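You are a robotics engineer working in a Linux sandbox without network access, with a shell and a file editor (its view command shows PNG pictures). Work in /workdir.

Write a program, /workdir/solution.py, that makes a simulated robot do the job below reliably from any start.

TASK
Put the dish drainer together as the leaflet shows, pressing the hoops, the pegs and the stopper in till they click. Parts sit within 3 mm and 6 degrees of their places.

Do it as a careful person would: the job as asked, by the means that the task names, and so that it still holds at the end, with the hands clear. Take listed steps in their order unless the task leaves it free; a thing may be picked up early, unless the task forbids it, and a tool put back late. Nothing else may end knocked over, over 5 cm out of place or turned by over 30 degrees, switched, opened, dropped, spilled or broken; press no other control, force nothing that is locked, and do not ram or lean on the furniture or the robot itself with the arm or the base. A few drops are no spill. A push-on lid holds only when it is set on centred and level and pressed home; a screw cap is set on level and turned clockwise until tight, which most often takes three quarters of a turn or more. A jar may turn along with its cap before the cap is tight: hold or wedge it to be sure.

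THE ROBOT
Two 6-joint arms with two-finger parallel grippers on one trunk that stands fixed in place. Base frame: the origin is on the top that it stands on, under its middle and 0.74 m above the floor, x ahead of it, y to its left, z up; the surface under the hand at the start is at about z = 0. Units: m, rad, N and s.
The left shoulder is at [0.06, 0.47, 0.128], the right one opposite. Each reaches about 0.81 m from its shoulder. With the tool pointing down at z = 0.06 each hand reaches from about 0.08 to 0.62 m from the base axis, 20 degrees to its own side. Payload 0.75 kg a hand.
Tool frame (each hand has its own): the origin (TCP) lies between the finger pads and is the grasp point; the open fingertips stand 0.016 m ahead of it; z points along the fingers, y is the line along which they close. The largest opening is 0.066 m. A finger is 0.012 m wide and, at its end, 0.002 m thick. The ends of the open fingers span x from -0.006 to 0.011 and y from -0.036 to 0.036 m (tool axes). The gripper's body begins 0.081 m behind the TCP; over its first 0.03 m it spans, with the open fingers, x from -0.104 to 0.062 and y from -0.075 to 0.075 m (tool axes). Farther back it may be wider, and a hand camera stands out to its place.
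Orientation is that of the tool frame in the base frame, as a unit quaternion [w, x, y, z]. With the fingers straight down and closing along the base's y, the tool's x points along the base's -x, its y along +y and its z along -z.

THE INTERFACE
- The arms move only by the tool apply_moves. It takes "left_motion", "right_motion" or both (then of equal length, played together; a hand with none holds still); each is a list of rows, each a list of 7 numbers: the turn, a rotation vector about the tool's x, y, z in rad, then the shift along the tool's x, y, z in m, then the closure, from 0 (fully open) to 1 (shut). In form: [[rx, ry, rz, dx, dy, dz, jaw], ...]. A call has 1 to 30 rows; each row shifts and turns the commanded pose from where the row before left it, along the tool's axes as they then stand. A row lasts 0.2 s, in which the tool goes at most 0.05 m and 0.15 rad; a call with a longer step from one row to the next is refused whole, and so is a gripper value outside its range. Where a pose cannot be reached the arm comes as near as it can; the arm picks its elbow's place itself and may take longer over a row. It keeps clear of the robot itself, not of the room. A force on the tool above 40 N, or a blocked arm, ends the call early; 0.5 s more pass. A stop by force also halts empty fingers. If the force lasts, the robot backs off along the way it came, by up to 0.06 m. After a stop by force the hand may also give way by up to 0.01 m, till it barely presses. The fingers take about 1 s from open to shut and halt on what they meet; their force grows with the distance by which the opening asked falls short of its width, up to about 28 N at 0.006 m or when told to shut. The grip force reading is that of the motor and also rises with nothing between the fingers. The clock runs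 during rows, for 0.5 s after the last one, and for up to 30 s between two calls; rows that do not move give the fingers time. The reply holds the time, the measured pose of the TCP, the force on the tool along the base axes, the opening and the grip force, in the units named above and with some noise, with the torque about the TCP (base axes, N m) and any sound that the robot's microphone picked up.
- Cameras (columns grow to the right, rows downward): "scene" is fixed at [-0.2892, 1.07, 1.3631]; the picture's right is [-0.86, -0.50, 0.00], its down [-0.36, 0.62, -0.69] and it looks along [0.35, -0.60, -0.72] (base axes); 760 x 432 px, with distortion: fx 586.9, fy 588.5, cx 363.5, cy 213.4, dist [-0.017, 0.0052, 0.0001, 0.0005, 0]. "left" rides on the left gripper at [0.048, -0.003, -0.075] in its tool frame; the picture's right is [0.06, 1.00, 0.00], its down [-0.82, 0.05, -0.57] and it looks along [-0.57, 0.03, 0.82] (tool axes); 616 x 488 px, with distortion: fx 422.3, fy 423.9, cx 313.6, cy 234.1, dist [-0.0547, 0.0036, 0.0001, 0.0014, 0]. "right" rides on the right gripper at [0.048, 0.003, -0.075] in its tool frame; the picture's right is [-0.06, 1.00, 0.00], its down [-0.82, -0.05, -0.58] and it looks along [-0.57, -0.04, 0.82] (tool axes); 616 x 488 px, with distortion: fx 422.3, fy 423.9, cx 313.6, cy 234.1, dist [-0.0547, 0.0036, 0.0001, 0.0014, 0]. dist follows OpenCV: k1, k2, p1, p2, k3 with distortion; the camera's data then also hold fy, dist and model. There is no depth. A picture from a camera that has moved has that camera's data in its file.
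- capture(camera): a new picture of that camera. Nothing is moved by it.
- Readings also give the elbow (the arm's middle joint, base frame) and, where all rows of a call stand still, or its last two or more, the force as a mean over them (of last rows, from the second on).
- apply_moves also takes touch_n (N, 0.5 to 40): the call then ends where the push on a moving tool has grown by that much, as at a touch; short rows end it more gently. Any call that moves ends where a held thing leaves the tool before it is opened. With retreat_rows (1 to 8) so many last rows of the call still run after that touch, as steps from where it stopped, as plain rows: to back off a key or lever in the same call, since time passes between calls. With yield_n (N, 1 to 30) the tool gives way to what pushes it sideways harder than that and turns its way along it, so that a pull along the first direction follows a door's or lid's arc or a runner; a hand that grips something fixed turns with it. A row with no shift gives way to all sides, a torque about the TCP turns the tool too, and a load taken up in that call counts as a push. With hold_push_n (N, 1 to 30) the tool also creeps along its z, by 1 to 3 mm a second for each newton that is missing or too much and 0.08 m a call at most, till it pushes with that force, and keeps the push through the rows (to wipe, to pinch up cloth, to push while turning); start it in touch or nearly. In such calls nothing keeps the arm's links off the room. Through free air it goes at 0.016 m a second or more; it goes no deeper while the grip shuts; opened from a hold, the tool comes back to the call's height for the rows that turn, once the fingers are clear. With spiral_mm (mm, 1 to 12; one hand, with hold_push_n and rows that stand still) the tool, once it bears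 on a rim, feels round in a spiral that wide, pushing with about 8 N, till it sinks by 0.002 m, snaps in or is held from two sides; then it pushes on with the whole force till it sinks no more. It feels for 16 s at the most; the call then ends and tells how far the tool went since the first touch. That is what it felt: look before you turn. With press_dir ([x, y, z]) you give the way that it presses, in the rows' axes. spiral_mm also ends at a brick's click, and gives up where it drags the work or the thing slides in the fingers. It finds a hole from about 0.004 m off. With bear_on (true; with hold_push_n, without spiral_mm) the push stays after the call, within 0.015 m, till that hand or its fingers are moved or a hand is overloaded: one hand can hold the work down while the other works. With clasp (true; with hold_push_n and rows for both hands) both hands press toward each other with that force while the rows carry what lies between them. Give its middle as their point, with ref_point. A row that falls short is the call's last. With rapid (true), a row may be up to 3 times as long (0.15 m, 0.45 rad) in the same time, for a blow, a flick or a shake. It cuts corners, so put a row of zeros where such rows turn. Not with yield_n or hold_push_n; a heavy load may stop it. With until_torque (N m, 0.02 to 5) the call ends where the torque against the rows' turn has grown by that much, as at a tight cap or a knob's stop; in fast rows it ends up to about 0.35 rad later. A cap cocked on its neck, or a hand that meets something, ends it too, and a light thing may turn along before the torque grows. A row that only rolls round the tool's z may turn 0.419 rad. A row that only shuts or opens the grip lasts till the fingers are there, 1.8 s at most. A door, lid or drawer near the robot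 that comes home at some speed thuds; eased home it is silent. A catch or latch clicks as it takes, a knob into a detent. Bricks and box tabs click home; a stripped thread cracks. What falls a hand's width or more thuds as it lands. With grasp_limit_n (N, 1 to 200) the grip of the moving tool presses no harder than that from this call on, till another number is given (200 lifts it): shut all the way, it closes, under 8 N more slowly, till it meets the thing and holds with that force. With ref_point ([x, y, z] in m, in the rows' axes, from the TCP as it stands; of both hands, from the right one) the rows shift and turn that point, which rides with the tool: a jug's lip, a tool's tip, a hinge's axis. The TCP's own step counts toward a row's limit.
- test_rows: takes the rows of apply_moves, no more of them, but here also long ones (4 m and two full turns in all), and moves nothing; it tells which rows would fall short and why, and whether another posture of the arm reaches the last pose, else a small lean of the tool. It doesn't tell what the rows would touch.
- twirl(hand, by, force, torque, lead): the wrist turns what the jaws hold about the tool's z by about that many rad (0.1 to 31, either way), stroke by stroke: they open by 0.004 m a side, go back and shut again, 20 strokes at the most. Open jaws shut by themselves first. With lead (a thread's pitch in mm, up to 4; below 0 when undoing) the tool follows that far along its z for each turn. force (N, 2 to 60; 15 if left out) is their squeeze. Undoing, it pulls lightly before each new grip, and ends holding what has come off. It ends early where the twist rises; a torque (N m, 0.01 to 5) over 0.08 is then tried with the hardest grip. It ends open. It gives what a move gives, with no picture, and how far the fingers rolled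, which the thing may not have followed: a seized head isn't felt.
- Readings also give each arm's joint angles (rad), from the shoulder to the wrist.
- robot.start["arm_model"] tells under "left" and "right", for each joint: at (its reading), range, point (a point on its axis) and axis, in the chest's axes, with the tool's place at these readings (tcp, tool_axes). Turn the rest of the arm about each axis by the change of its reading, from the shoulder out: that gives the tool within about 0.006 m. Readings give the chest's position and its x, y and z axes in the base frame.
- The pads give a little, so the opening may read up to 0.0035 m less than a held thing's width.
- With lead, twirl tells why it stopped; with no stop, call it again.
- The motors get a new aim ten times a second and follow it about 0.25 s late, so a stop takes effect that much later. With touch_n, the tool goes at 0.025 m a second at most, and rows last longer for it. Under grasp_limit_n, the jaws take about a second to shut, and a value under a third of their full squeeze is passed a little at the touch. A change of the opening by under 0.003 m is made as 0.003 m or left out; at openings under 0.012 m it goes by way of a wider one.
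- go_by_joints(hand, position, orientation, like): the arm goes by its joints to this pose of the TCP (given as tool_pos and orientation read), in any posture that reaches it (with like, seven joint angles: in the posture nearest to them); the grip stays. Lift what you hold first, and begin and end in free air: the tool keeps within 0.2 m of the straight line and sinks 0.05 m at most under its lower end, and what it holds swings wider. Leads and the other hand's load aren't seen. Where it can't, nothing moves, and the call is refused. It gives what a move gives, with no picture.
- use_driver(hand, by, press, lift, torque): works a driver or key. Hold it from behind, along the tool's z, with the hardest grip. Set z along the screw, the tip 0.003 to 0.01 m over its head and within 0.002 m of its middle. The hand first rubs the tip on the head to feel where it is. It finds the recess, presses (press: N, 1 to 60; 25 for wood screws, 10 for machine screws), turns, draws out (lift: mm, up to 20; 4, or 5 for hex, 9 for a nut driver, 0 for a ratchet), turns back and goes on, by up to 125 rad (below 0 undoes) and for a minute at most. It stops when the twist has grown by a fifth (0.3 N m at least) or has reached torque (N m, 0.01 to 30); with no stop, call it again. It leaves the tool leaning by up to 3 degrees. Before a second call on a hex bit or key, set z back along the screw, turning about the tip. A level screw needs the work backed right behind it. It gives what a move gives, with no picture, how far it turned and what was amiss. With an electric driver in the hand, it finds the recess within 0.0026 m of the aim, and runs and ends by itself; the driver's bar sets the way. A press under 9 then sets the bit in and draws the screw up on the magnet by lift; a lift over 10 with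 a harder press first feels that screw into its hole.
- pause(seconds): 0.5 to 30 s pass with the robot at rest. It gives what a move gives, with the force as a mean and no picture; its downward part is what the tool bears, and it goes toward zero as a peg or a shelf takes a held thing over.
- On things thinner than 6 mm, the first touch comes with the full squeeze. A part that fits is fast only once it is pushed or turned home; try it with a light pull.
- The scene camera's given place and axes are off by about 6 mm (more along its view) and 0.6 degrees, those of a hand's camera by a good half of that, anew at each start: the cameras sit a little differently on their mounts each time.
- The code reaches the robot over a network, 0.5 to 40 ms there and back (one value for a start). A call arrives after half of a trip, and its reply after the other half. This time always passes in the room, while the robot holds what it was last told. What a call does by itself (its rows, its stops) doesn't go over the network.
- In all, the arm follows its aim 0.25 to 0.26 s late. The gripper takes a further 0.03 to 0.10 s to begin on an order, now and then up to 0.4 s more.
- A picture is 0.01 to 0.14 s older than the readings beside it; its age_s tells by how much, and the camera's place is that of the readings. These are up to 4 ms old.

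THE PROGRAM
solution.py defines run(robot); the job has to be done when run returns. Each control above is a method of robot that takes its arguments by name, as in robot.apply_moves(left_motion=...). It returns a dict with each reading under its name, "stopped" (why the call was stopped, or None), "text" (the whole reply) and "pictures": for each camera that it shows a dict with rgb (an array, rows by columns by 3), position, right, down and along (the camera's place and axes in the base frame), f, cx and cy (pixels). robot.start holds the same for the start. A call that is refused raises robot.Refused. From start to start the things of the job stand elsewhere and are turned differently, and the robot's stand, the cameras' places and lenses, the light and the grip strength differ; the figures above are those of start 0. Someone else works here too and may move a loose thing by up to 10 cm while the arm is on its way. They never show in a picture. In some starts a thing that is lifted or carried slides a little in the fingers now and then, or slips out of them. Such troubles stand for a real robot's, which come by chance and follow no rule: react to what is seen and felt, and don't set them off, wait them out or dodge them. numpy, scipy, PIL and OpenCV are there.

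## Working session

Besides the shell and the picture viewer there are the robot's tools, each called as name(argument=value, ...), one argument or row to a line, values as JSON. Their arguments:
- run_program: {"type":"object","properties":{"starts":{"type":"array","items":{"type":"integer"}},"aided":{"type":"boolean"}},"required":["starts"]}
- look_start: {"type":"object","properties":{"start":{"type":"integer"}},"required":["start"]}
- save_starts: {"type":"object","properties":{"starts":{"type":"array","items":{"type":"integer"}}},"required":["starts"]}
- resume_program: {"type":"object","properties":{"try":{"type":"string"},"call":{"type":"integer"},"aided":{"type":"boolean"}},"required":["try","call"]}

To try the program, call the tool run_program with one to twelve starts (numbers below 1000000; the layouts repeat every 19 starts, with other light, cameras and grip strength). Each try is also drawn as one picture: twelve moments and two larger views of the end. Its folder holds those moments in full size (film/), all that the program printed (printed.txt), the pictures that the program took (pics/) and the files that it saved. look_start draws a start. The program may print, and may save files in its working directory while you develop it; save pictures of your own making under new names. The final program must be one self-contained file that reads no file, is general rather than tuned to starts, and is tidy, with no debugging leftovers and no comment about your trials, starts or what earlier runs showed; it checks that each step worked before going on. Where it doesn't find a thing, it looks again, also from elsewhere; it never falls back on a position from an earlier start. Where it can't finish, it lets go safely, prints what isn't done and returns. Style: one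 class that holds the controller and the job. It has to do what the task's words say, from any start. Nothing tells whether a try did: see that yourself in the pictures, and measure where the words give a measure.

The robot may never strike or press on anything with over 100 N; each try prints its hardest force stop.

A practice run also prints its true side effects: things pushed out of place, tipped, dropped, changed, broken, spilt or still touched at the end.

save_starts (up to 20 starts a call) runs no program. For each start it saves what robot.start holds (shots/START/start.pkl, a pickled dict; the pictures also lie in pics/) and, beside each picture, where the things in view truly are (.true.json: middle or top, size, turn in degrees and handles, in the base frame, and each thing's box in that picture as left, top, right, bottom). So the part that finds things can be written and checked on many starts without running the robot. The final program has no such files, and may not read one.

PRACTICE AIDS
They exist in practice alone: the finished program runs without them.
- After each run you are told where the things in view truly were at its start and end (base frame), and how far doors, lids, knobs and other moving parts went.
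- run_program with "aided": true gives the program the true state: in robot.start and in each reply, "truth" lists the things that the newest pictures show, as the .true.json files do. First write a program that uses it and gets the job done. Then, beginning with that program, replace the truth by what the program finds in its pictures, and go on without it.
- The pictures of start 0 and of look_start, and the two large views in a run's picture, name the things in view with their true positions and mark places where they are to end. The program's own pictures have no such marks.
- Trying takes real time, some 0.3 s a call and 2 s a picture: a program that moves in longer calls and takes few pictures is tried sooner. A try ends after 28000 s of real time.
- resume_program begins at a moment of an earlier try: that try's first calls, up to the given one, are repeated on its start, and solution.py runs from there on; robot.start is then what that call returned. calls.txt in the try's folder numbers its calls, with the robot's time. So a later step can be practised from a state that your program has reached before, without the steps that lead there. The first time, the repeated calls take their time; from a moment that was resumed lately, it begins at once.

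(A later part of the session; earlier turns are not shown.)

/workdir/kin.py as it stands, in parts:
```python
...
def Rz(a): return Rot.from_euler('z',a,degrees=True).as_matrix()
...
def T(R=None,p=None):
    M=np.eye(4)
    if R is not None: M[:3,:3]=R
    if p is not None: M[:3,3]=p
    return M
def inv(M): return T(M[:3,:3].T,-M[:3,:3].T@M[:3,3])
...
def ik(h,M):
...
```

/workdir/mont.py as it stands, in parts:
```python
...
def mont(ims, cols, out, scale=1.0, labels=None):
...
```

View /workdir/v/a.png

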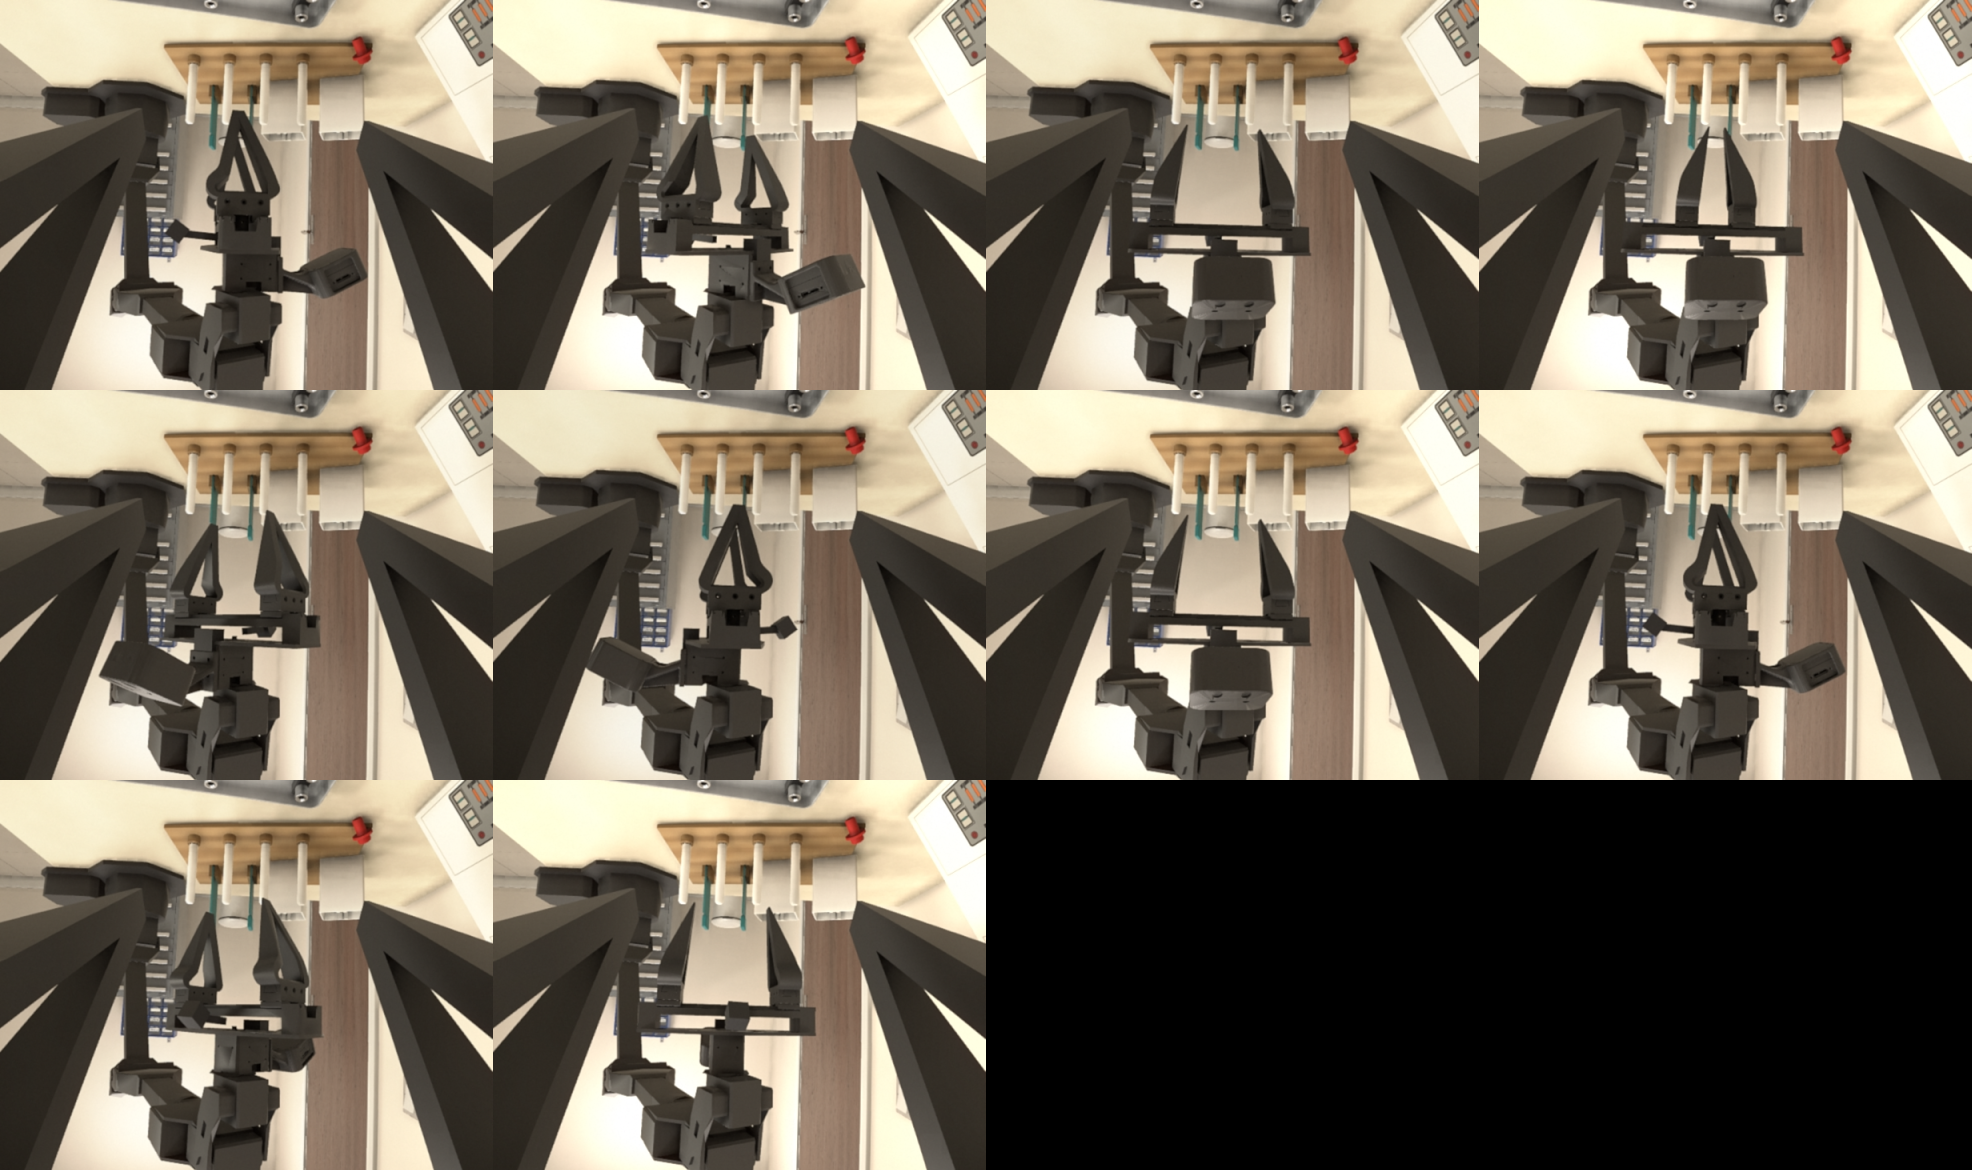

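View /workdir/v/b.png

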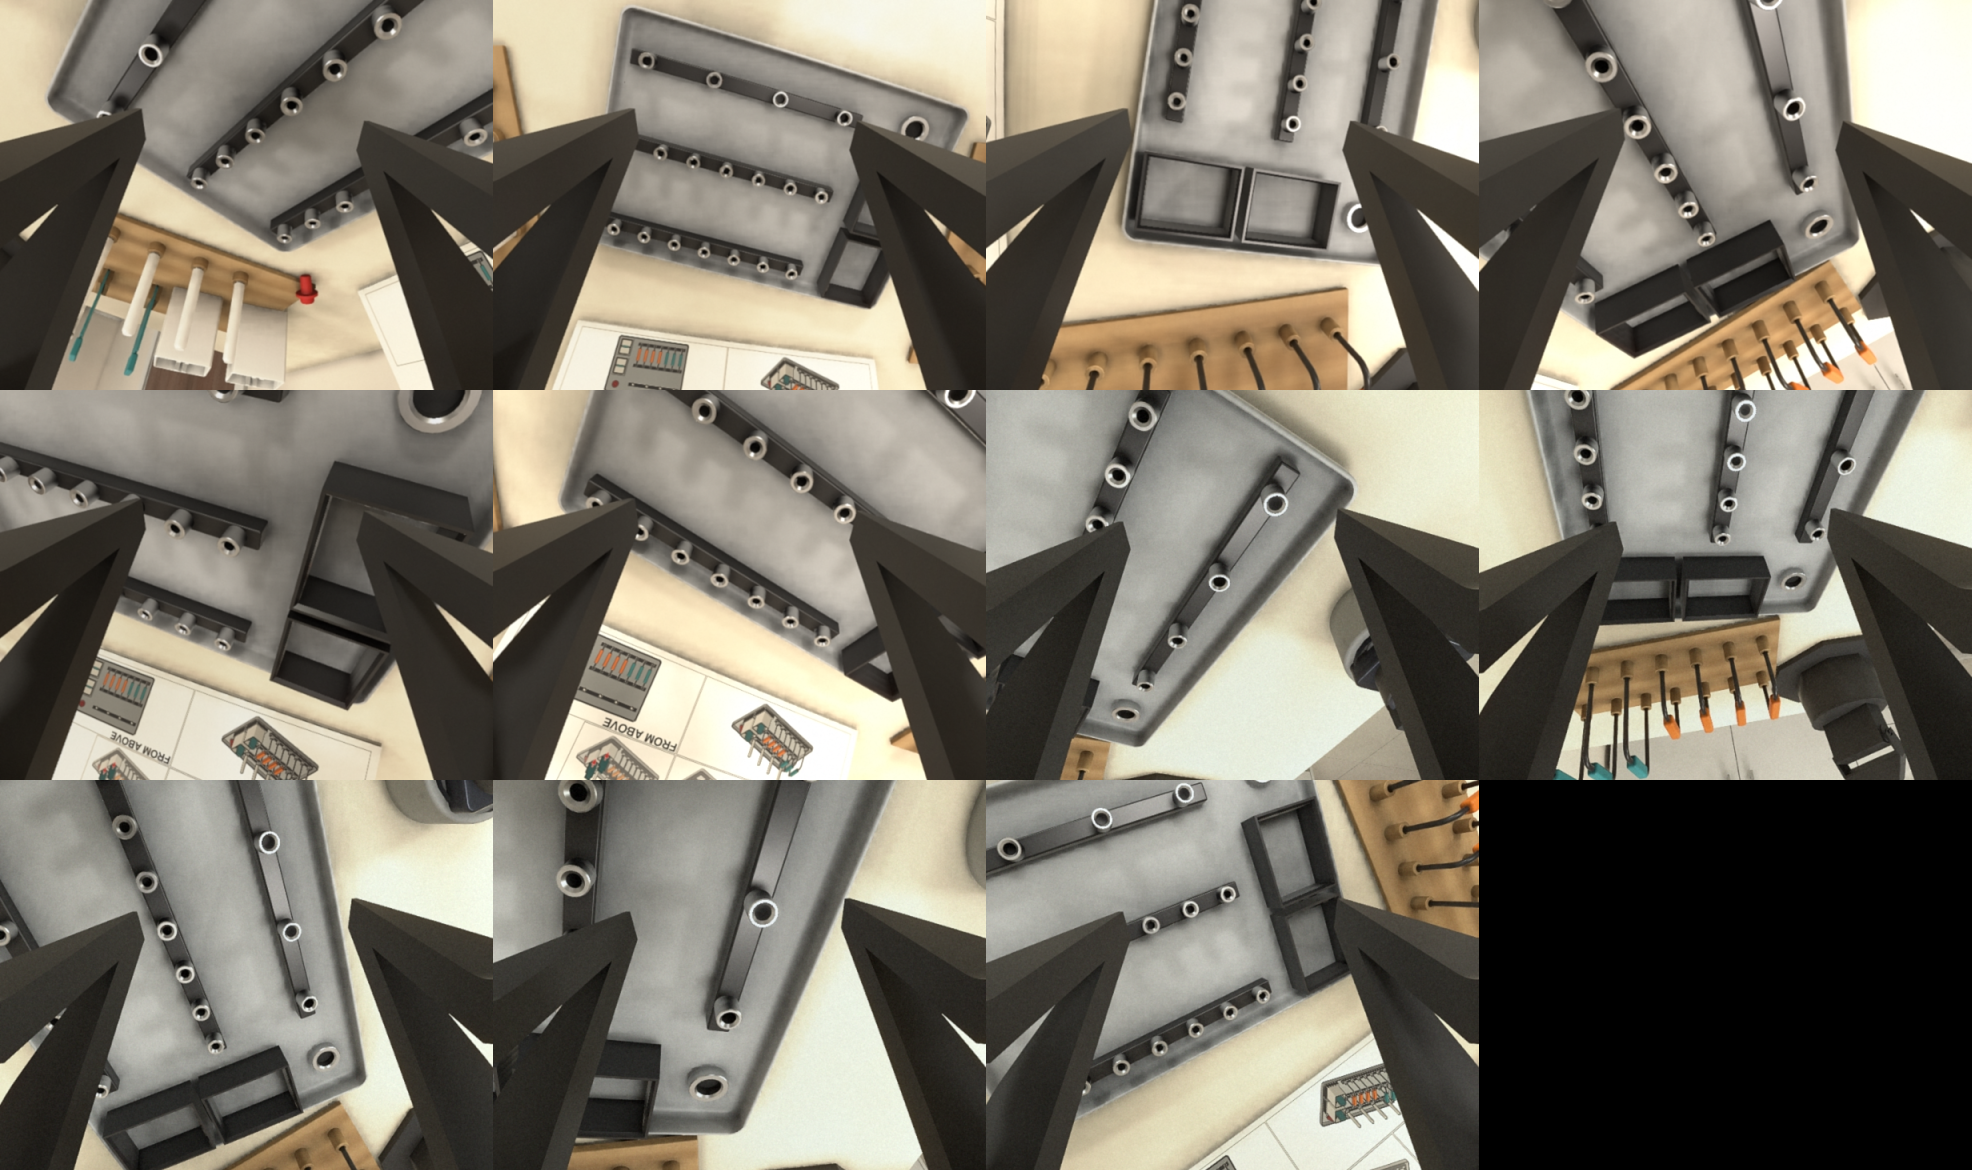

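View /workdir/v/c.png

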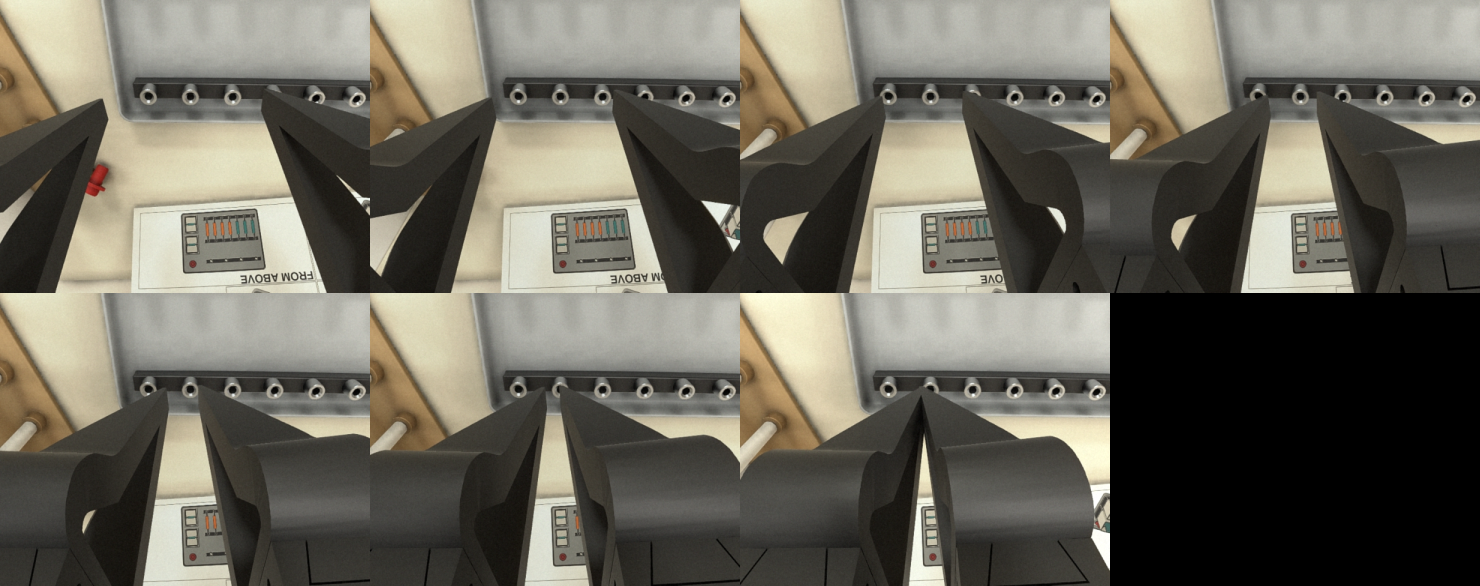

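```bash
cd /workdir; cat > an1.py <<'EOF'
from kin import *
import pickle
np.set_printoptions(precision=1,suppress=True,linewidth=200)
L=pickle.load(open('runs/003_start6/log.pkl','rb'))
prev={}
for k,e in enumerate(L['log']):
    h=e['h']; qc=ik(h,e['cmd']); j=np.array(e['r'][h+'_joint angles'])[[0,1,3,4,5,6]]
    s=np.array([-1,1,1,-1,1,-1]) if h=='left' else np.ones(6)
    qm=j*s
    if h in prev and (k<28 or 50<k<122): print(k,h[0],'dq',(qc-prev[h])*1e3,'lag',(qm-qc)*1e3,'q',np.round(qc[1:3],2).tolist())
    prev[h]=qc
EOF
python3 an1.py
```

```text
2 l dq [-560.9  544.9 -174.1  -32.1 -556.9  479.8] lag [-0.1 -5.6  7.2 11.1  5.  -8.8] q [0.15, 1.65]
3 l dq [  184.4    19.6   -10.4   -23.4   118.  -1604.5] lag [-4.5 -5.2  1.6  1.5  2.   3.7] q [0.17, 1.64]
4 l dq [-159.2 -334.5  496.5 -103.8 -450.2 -162.4] lag [  6.7  20.3 -12.9   4.4  11.2   9.2] q [-0.17, 2.14]
5 l dq [ 102.2  428.4 -609.6 -200.7  389.2 -746.3] lag [-3.5 -9.1  2.8  9.1  2.   3.5] q [0.26, 1.53]
6 l dq [-149.2  160.9 -699.7  131.9  747.4 1258.9] lag [-0.3 -4.   2.5  6.1 -1.4 -7.4] q [0.42, 0.83]
7 l dq [ -97.7 -146.5  778.9  355.5 -687.5  334.2] lag [  3.4  27.5 -13.4   1.6   8.1  -3.6] q [0.27, 1.61]
8 l dq [  -19.4   320.8  -479.7   -51.9   141.8 -1409.3] lag [ 1.8 -0.3  0.3  8.5  2.3  4.7] q [0.6, 1.13]
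9 l dq [ 462.    -0.3 -136.6 -680.9  127.7  838.2] lag [-1.2 -0.  -4.1  3.4  4.6 -1.5] q [0.6, 0.99]
10 l dq [ 267.2 -506.7  558.4  143.4 -152.4 -509.3] lag [ -3.4  28.7 -14.5  -4.    3.    5.8] q [0.09, 1.55]
11 l dq [-580.3  334.9 -261.   138.5  -60.9 -303.4] lag [ 2.8 -8.2  7.5  4.5 -2.1  7.3] q [0.42, 1.29]
12 l dq [  92.4 -495.4  233.1   85.5  262.6 1354.7] lag [ -6.6  21.2 -11.6   5.9   2.3  -2.4] q [-0.07, 1.52]
13 l dq [ -288.6   511.7  -148.4   464.2   -46.8 -1001.5] lag [ 0.1 -8.5  5.8  7.8  0.2 -1. ] q [0.44, 1.38]
14 l dq [ 187.8  356.7 -663.5 -337.   413.1 -203.6] lag [-2.7  2.8 -7.7  7.7  4.1  7.6] q [0.8, 0.71]
15 l dq [ 175.6 -256.8  475.1  -34.8 -632.2  992.9] lag [ -4.3  32.6 -16.8   5.5  11.2  -2.3] q [0.54, 1.19]
16 l dq [ -357.5   187.9  -570.3   273.1   538.1 -1373.6] lag [ 1.2 -4.3  2.5  5.4  2.1  4.2] q [0.73, 0.62]
17 l dq [ 317.6 -464.3  955.2 -282.  -319.7 1486.8] lag [ -4.4  27.  -12.7   2.4   0.8  -0.6] q [0.26, 1.57]
18 l dq [ -52.2 -476.1  709.6  142.4 -830.7  179.3] lag [  0.8  14.1 -11.3   2.    9.5  -1.9] q [-0.21, 2.28]
19 l dq [  -72.7   689.2 -1176.9    30.4  1059.5   176.3] lag [ 1.5 -8.1  4.5  2.6 -1.  -2.2] q [0.48, 1.11]
20 l dq [ 333.6   24.7   94.1 -577.8 -353.3 -480.9] lag [ -2.2   7.2 -14.5   2.4   8.3   7.7] q [0.5, 1.2]
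21 l dq [-390.    -5.1 -151.1  498.6  186.9 -136.2] lag [ 0.8  5.3  5.6  2.9 -2.6  5.9] q [0.5, 1.05]
22 l dq [ -29.5  -71.5  133.1  202.2 -191.3 -239.2] lag [ 0.4 25.8 -5.5 -0.3  1.7  4.1] q [0.42, 1.18]
23 l dq [  95.5 -268.7  146.1 -242.2  394.7 1814.1] lag [-1.1 20.5 -1.6  4.9 -3.  -2. ] q [0.16, 1.33]
24 l dq [  0.    1.8 -19.7  -0.5  17.8  -1.9] lag [-1.1 18.7  8.   5.3 -3.8 -0.2] q [0.16, 1.31]
25 l dq [ -52.1 -102.5  123.1  101.3 -170.1  236.6] lag [  1.   22.2 -10.1   2.    7.3  -2.8] q [0.05, 1.43]
26 l dq [ 590.9 -453.1  397.8    0.    55.3 -979.8] lag [ 3.   7.3 -2.9 -3.  -9.  21. ] q [-0.4, 1.83]
27 r dq [ 738.3  934.6 -799.7 -182.   -31.8 -520.5] lag [-1.4 -7.3  1.8 -5.   2.9  0.4] q [0.54, 1.03]
51 r dq [  416.6   899.5 -1055.      0.    155.5   416.6] lag [ -2.7 -19.2  18.1  -2.   -5.5  -2.7] q [0.5, 0.77]
52 r dq [   0.   -51.   421.     0.  -370.1    0. ] lag [ -0.7  24.8 -12.   -3.    7.6   0.3] q [0.45, 1.19]
53 r dq [-2.7  2.9 -4.7  0.   1.8 -2.7] lag [ 2.  21.9 -1.3 -3.   0.8  3. ] q [0.45, 1.19]
54 r dq [-2.7  2.9 -4.7  0.   1.8 -2.7] lag [ 4.7 19.   3.4 -3.  -1.   5.7] q [0.46, 1.19]
55 r dq [-2.7  2.9 -4.8  0.   1.8 -2.7] lag [ 3.4 16.   8.2 -3.  -2.8  3.4] q [0.46, 1.18]
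56 r dq [-2.7  3.  -4.8  0.   1.9 -2.7] lag [ 4.1 13.1 11.  -3.  -4.7  4.1] q [0.46, 1.18]
57 r dq [-2.7  3.  -4.9  0.   1.9 -2.7] lag [ 3.7 10.1 11.9 -3.  -4.6  5.7] q [0.46, 1.17]
58 r dq [-2.6  3.  -4.9  0.   1.9 -2.6] lag [ 4.4  7.1 13.8 -3.  -6.5  6.4] q [0.47, 1.17]
59 r dq [-2.6  3.  -5.   0.   1.9 -2.6] lag [ 4.   4.  13.8 -3.  -6.4  5. ] q [0.47, 1.16]
60 r dq [-2.6  3.1 -5.   0.   1.9 -2.6] lag [ 2.6  1.  11.8 -2.  -3.3  4.6] q [0.47, 1.16]
61 r dq [ 2.6 -3.1  5.   0.  -1.9  2.6] lag [-0.   4.   4.8 -3.  -1.4  2. ] q [0.47, 1.16]
62 r dq [ 2.6 -3.   5.   0.  -1.9  2.6] lag [-2.6  7.1 -0.2 -3.   0.5 -0.6] q [0.47, 1.17]
63 r dq [ 2.6 -3.   4.9  0.  -1.9  2.6] lag [-3.3 10.1 -3.1 -3.   2.4 -1.3] q [0.46, 1.17]
64 r dq [ 2.7 -3.   4.9  0.  -1.9  2.7] lag [-2.9 13.1 -1.  -3.   2.3 -0.9] q [0.46, 1.18]
65 r dq [ 2.7 -3.   4.8  0.  -1.9  2.7] lag [-3.6 16.  -2.8 -3.   4.2 -1.6] q [0.46, 1.18]
66 r dq [ 2.7 -2.9  4.8  0.  -1.8  2.7] lag [-2.3 19.  -5.6 -3.   4.  -1.3] q [0.46, 1.19]
67 r dq [ 2.7 -2.9  4.7  0.  -1.8  2.7] lag [-4.  21.9 -1.3 -3.   2.8 -2. ] q [0.45, 1.19]
68 r dq [ 2.7 -2.9  4.7  0.  -1.8  2.7] lag [-2.7 24.8 -5.  -3.   2.6 -0.7] q [0.45, 1.19]
69 r dq [ 2.7 -2.9  4.6  0.  -1.8  2.7] lag [-3.3 25.7 -0.6 -3.   1.4 -2.3] q [0.45, 1.2]
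70 r dq [ 2.7 -2.9  4.6  0.  -1.8  2.7] lag [-3.1 26.5 -5.2 -3.   3.1 -1.1] q [0.44, 1.2]
71 r dq [ 2.7 -2.8  4.6  0.  -1.7  2.7] lag [-3.8 29.4 -7.8 -3.   4.9 -1.8] q [0.44, 1.21]
72 r dq [ 2.7 -2.8  4.5  0.  -1.7  2.7] lag [-1.5 27.2 -7.3 -3.   4.6  0.5] q [0.44, 1.21]
73 r dq [-5.4  5.6 -9.1  0.   3.4 -5.4] lag [ 3.9 21.5  3.8 -3.   1.1  5.9] q [0.44, 1.2]
74 r dq [-5.4  5.7 -9.3  0.   3.5 -5.4] lag [ 4.3 15.8 11.  -3.  -2.4  6.3] q [0.45, 1.19]
75 r dq [ 1.5  5.1 -8.2  0.   3.1  1.5] lag [ 2.8 10.7 12.2 -3.  -5.5  4.8] q [0.46, 1.19]
76 r dq [ 1.5  5.1 -8.3  0.   3.2  1.5] lag [ 1.3  5.6 15.5 -3.  -6.7  3.3] q [0.46, 1.18]
77 r dq [ 1.5  5.1 -8.4  0.   3.2  1.5] lag [-0.2  0.5 18.8 -3.  -6.9  1.8] q [0.47, 1.17]
78 r dq [ 1.5  5.2 -8.4  0.   3.3  1.5] lag [-1.7 -4.7 11.3 -3.  -3.2  0.3] q [0.47, 1.16]
79 r dq [ 1.5  5.2 -8.5  0.   3.3  1.5] lag [-1.2 -9.9 15.8 -3.  -6.5 -0.2] q [0.48, 1.15]
80 r dq [ 1.5  5.2 -8.6  0.   3.4  1.5] lag [ -1.7 -15.1  12.4  -3.   -4.9   0.3] q [0.48, 1.14]
81 r dq [ 1.5  5.3 -8.7  0.   3.4  1.5] lag [ -1.2 -13.4  11.1  -3.   -4.2   0.8] q [0.49, 1.14]
82 r dq [ 1.5  5.3 -8.8  0.   3.4  1.5] lag [ -2.7 -16.7  17.8  -3.   -7.7   1.3] q [0.49, 1.13]
83 r dq [-1.5 -5.3  8.8  0.  -3.4 -1.5] lag [  0.8 -10.4   5.1  -3.   -2.2   2.8] q [0.49, 1.14]
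84 r dq [-1.5 -5.3  8.7  0.  -3.4 -1.5] lag [ 2.3 -5.1 -3.6 -3.   1.1  4.3] q [0.48, 1.14]
85 r dq [-1.5 -5.2  8.6  0.  -3.4 -1.5] lag [ 3.8  0.1  0.8 -3.   0.5  5.8] q [0.48, 1.15]
86 r dq [-1.5 -5.2  8.5  0.  -3.3 -1.5] lag [ 3.3  5.3  2.3 -3.   0.8  5.3] q [0.47, 1.16]
87 r dq [-1.5 -5.2  8.4  0.  -3.3 -1.5] lag [ 4.8 10.5 -2.2 -3.   2.1  6.8] q [0.47, 1.17]
88 r dq [-1.5 -5.1  8.4  0.  -3.2 -1.5] lag [ 3.3 15.6  1.5 -3.   1.3  4.3] q [0.46, 1.18]
89 r dq [-1.5 -5.1  8.3  0.  -3.2 -1.5] lag [ 4.8 20.7  2.2 -3.  -0.5  5.8] q [0.46, 1.19]
90 r dq [-1.5 -5.1  8.2  0.  -3.1 -1.5] lag [ 6.3 25.8 -1.  -3.   0.6  7.3] q [0.45, 1.19]
91 r dq [-1.5 -5.   8.1  0.  -3.1 -1.5] lag [ 3.9 25.8 -4.1 -3.   2.7  5.9] q [0.45, 1.2]
92 r dq [-1.6 -5.   8.1  0.  -3.1 -1.6] lag [ 3.4 25.8 -5.2 -3.   3.8  5.4] q [0.44, 1.21]
93 r dq [-1.6 -5.   8.   0.  -3.  -1.6] lag [ 5.  27.8 -4.2 -3.   3.8  7. ] q [0.44, 1.22]
94 r dq [-1.6 -4.9  7.9  0.  -3.  -1.6] lag [ 5.6 26.8 -5.1 -3.   4.8  5.6] q [0.43, 1.23]
95 r dq [  3.1   9.9 -15.9   0.    6.    3.1] lag [ 2.4 15.8 13.8 -3.  -3.2  2.4] q [0.44, 1.21]
96 r dq [  3.1  10.  -16.2   0.    6.2   3.1] lag [-0.7  5.8 16.  -3.  -5.4 -0.7] q [0.45, 1.19]
97 r dq [ 0.  -0.4 -4.3  0.   4.8  0. ] lag [-0.7  6.2 15.3 -3.  -5.2 -0.7] q [0.45, 1.19]
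98 r dq [ 0.  -0.4 -4.4  0.   4.8  0. ] lag [-0.7  6.6 12.7 -3.  -4.9 -0.7] q [0.45, 1.19]
99 r dq [ 0.  -0.4 -4.4  0.   4.8  0. ] lag [-0.7  7.  15.1 -3.  -6.7 -0.7] q [0.45, 1.18]
100 r dq [ 0.  -0.3 -4.5  0.   4.8  0. ] lag [-0.7  5.3 11.6 -3.  -4.5 -0.7] q [0.45, 1.18]
101 r dq [ 0.  -0.3 -4.5  0.   4.8  0. ] lag [-0.7  5.6 14.1 -3.  -5.3 -0.7] q [0.45, 1.17]
102 r dq [ 0.  -0.3 -4.5  0.   4.8  0. ] lag [-0.7  5.9 14.6 -3.  -7.1 -0.7] q [0.45, 1.17]
103 r dq [ 0.  -0.3 -4.6  0.   4.8  0. ] lag [-0.7  6.2 14.2 -3.  -6.  -0.7] q [0.45, 1.16]
104 r dq [ 0.  -0.2 -4.6  0.   4.9  0. ] lag [-0.7  6.4 13.9 -3.  -5.9 -0.7] q [0.45, 1.16]
105 r dq [ 0.   0.2  4.6  0.  -4.9  0. ] lag [-0.7  6.2  9.2 -3.  -1.  -0.7] q [0.45, 1.16]
106 r dq [ 0.   0.3  4.6  0.  -4.8  0. ] lag [-0.7  5.9  4.6 -3.   3.9 -0.7] q [0.45, 1.17]
107 r dq [ 0.   0.3  4.5  0.  -4.8  0. ] lag [-0.7  5.6  0.1 -3.   3.7 -0.7] q [0.45, 1.17]
108 r dq [ 0.   0.3  4.5  0.  -4.8  0. ] lag [-0.7  5.3 -1.4 -3.   1.5 -0.7] q [0.45, 1.18]
109 r dq [ 0.   0.3  4.5  0.  -4.8  0. ] lag [-0.7  5.   0.1 -3.   4.3 -0.7] q [0.45, 1.18]
110 r dq [ 0.   0.4  4.4  0.  -4.8  0. ] lag [-0.7  6.6 -3.3 -3.   4.1 -0.7] q [0.45, 1.19]
111 r dq [ 0.   0.4  4.4  0.  -4.8  0. ] lag [-0.7  6.2 -0.7 -3.   2.8 -0.7] q [0.45, 1.19]
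112 r dq [ 0.   0.4  4.3  0.  -4.8  0. ] lag [-0.7  5.8 -3.  -3.   0.6 -0.7] q [0.45, 1.19]
113 r dq [ 0.   0.4  4.3  0.  -4.7  0. ] lag [-0.7  5.4 -0.3 -3.   0.3 -0.7] q [0.45, 1.2]
114 r dq [ 0.   0.5  4.3  0.  -4.7  0. ] lag [-0.7  4.9  0.5 -3.   0.1 -0.7] q [0.45, 1.2]
115 r dq [ 0.   0.5  4.2  0.  -4.7  0. ] lag [-0.7  4.4 -3.7 -3.   4.8 -0.7] q [0.45, 1.21]
116 r dq [ 0.   0.5  4.2  0.  -4.7  0. ] lag [-0.7  3.9 -3.9 -3.   4.5 -0.7] q [0.45, 1.21]
117 r dq [ 0.  -1.  -8.4  0.   9.4  0. ] lag [-0.7  4.9  4.5 -3.  -4.9 -0.7] q [0.45, 1.2]
118 r dq [ 0.  -0.9 -8.5  0.   9.5  0. ] lag [-0.7  5.8 13.  -3.  -5.4 -0.7] q [0.45, 1.19]
119 r dq [0. 0. 0. 0. 0. 0.] lag [-0.7  5.8 13.  -3.  -5.4 -0.7] q [0.45, 1.19]
120 r dq [0. 0. 0. 0. 0. 0.] lag [-0.7  5.8 13.  -3.  -5.4 -0.7] q [0.45, 1.19]
121 r dq [0. 0. 0. 0. 0. 0.] lag [-0.7  5.8 13.  -3.  -5.4 -0.7] q [0.45, 1.19]
```

```bash
cd /workdir; cat > cam.py <<'EOF'
import cv2, numpy as np
from kin import *
def campose(p): 
    R=np.c_[p['right'],p['down'],p['along']]; U,_,V=np.linalg.svd(R); return T(U@V,p['position'])
def Kof(p): return np.array([[p['f'],0,p['cx']],[0,p['fy'],p['cy']],[0,0,1.]])
def proj(p,Pc):
    x=Pc[...,0]/Pc[...,2]; y=Pc[...,1]/Pc[...,2]; k1,k2,p1,p2,k3=p['dist']; r2=x*x+y*y; g=1+r2*(k1+r2*(k2+r2*k3))
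    return np.stack([p['f']*(x*g+2*p1*x*y+p2*(r2+2*x*x))+p['cx'],p['fy']*(y*g+p1*(r2+2*y*y)+2*p2*x*y)+p['cy']],-1)
def ap(M,P): return np.asarray(P)@M[:3,:3].T+M[:3,3]
def rect(p,M,z,ext,res):
    # M: object->camera
    u=np.arange(ext[0],ext[1],res); v=np.arange(ext[3],ext[2],-res); U,V=np.meshgrid(u,v)
    Pc=ap(M,np.stack([U,V,0*U+z],-1)); uv=proj(p,Pc).astype(np.float32); uv[Pc[...,2]<0.02]=-9
    return cv2.remap(p['rgb'],uv[...,0],uv[...,1],cv2.INTER_CUBIC)
EOF
python3 -c "
from cam import *; from mont import *
import pickle
L=pickle.load(open('runs/003_start6/log.pkl','rb'))
P=[p for p in L['pics'] if p['tag']=='base']
B=T(Rz(83),[.255,.068,0])
im=rect(P[4],inv(campose(P[4]))@B,0.03,(-.2,.2,-.15,.15),0.0004)[:,:,::-1].copy()
for i in range(0,1000,50): cv2.line(im,(i,0),(i,8),(0,0,255)); cv2.line(im,(0,i),(8,i),(0,0,255))
cv2.imwrite('v/a.png',im)
Z=lambda i,x,y,w,h,s: cv2.resize(P[i]['rgb'][y:y+h,x:x+w,::-1],None,fx=s,fy=s,interpolation=cv2.INTER_CUBIC)
mont([Z(16,200,70,160,160,4),Z(16,460,0,160,160,4),Z(36,190,90,200,200,3.2),Z(36,150,270,200,200,3.2),Z(16,350,70,266,266,2.4),Z(8,160,160,320,180,2)],3,'v/b.png')
"
```

```text
(no output)
```

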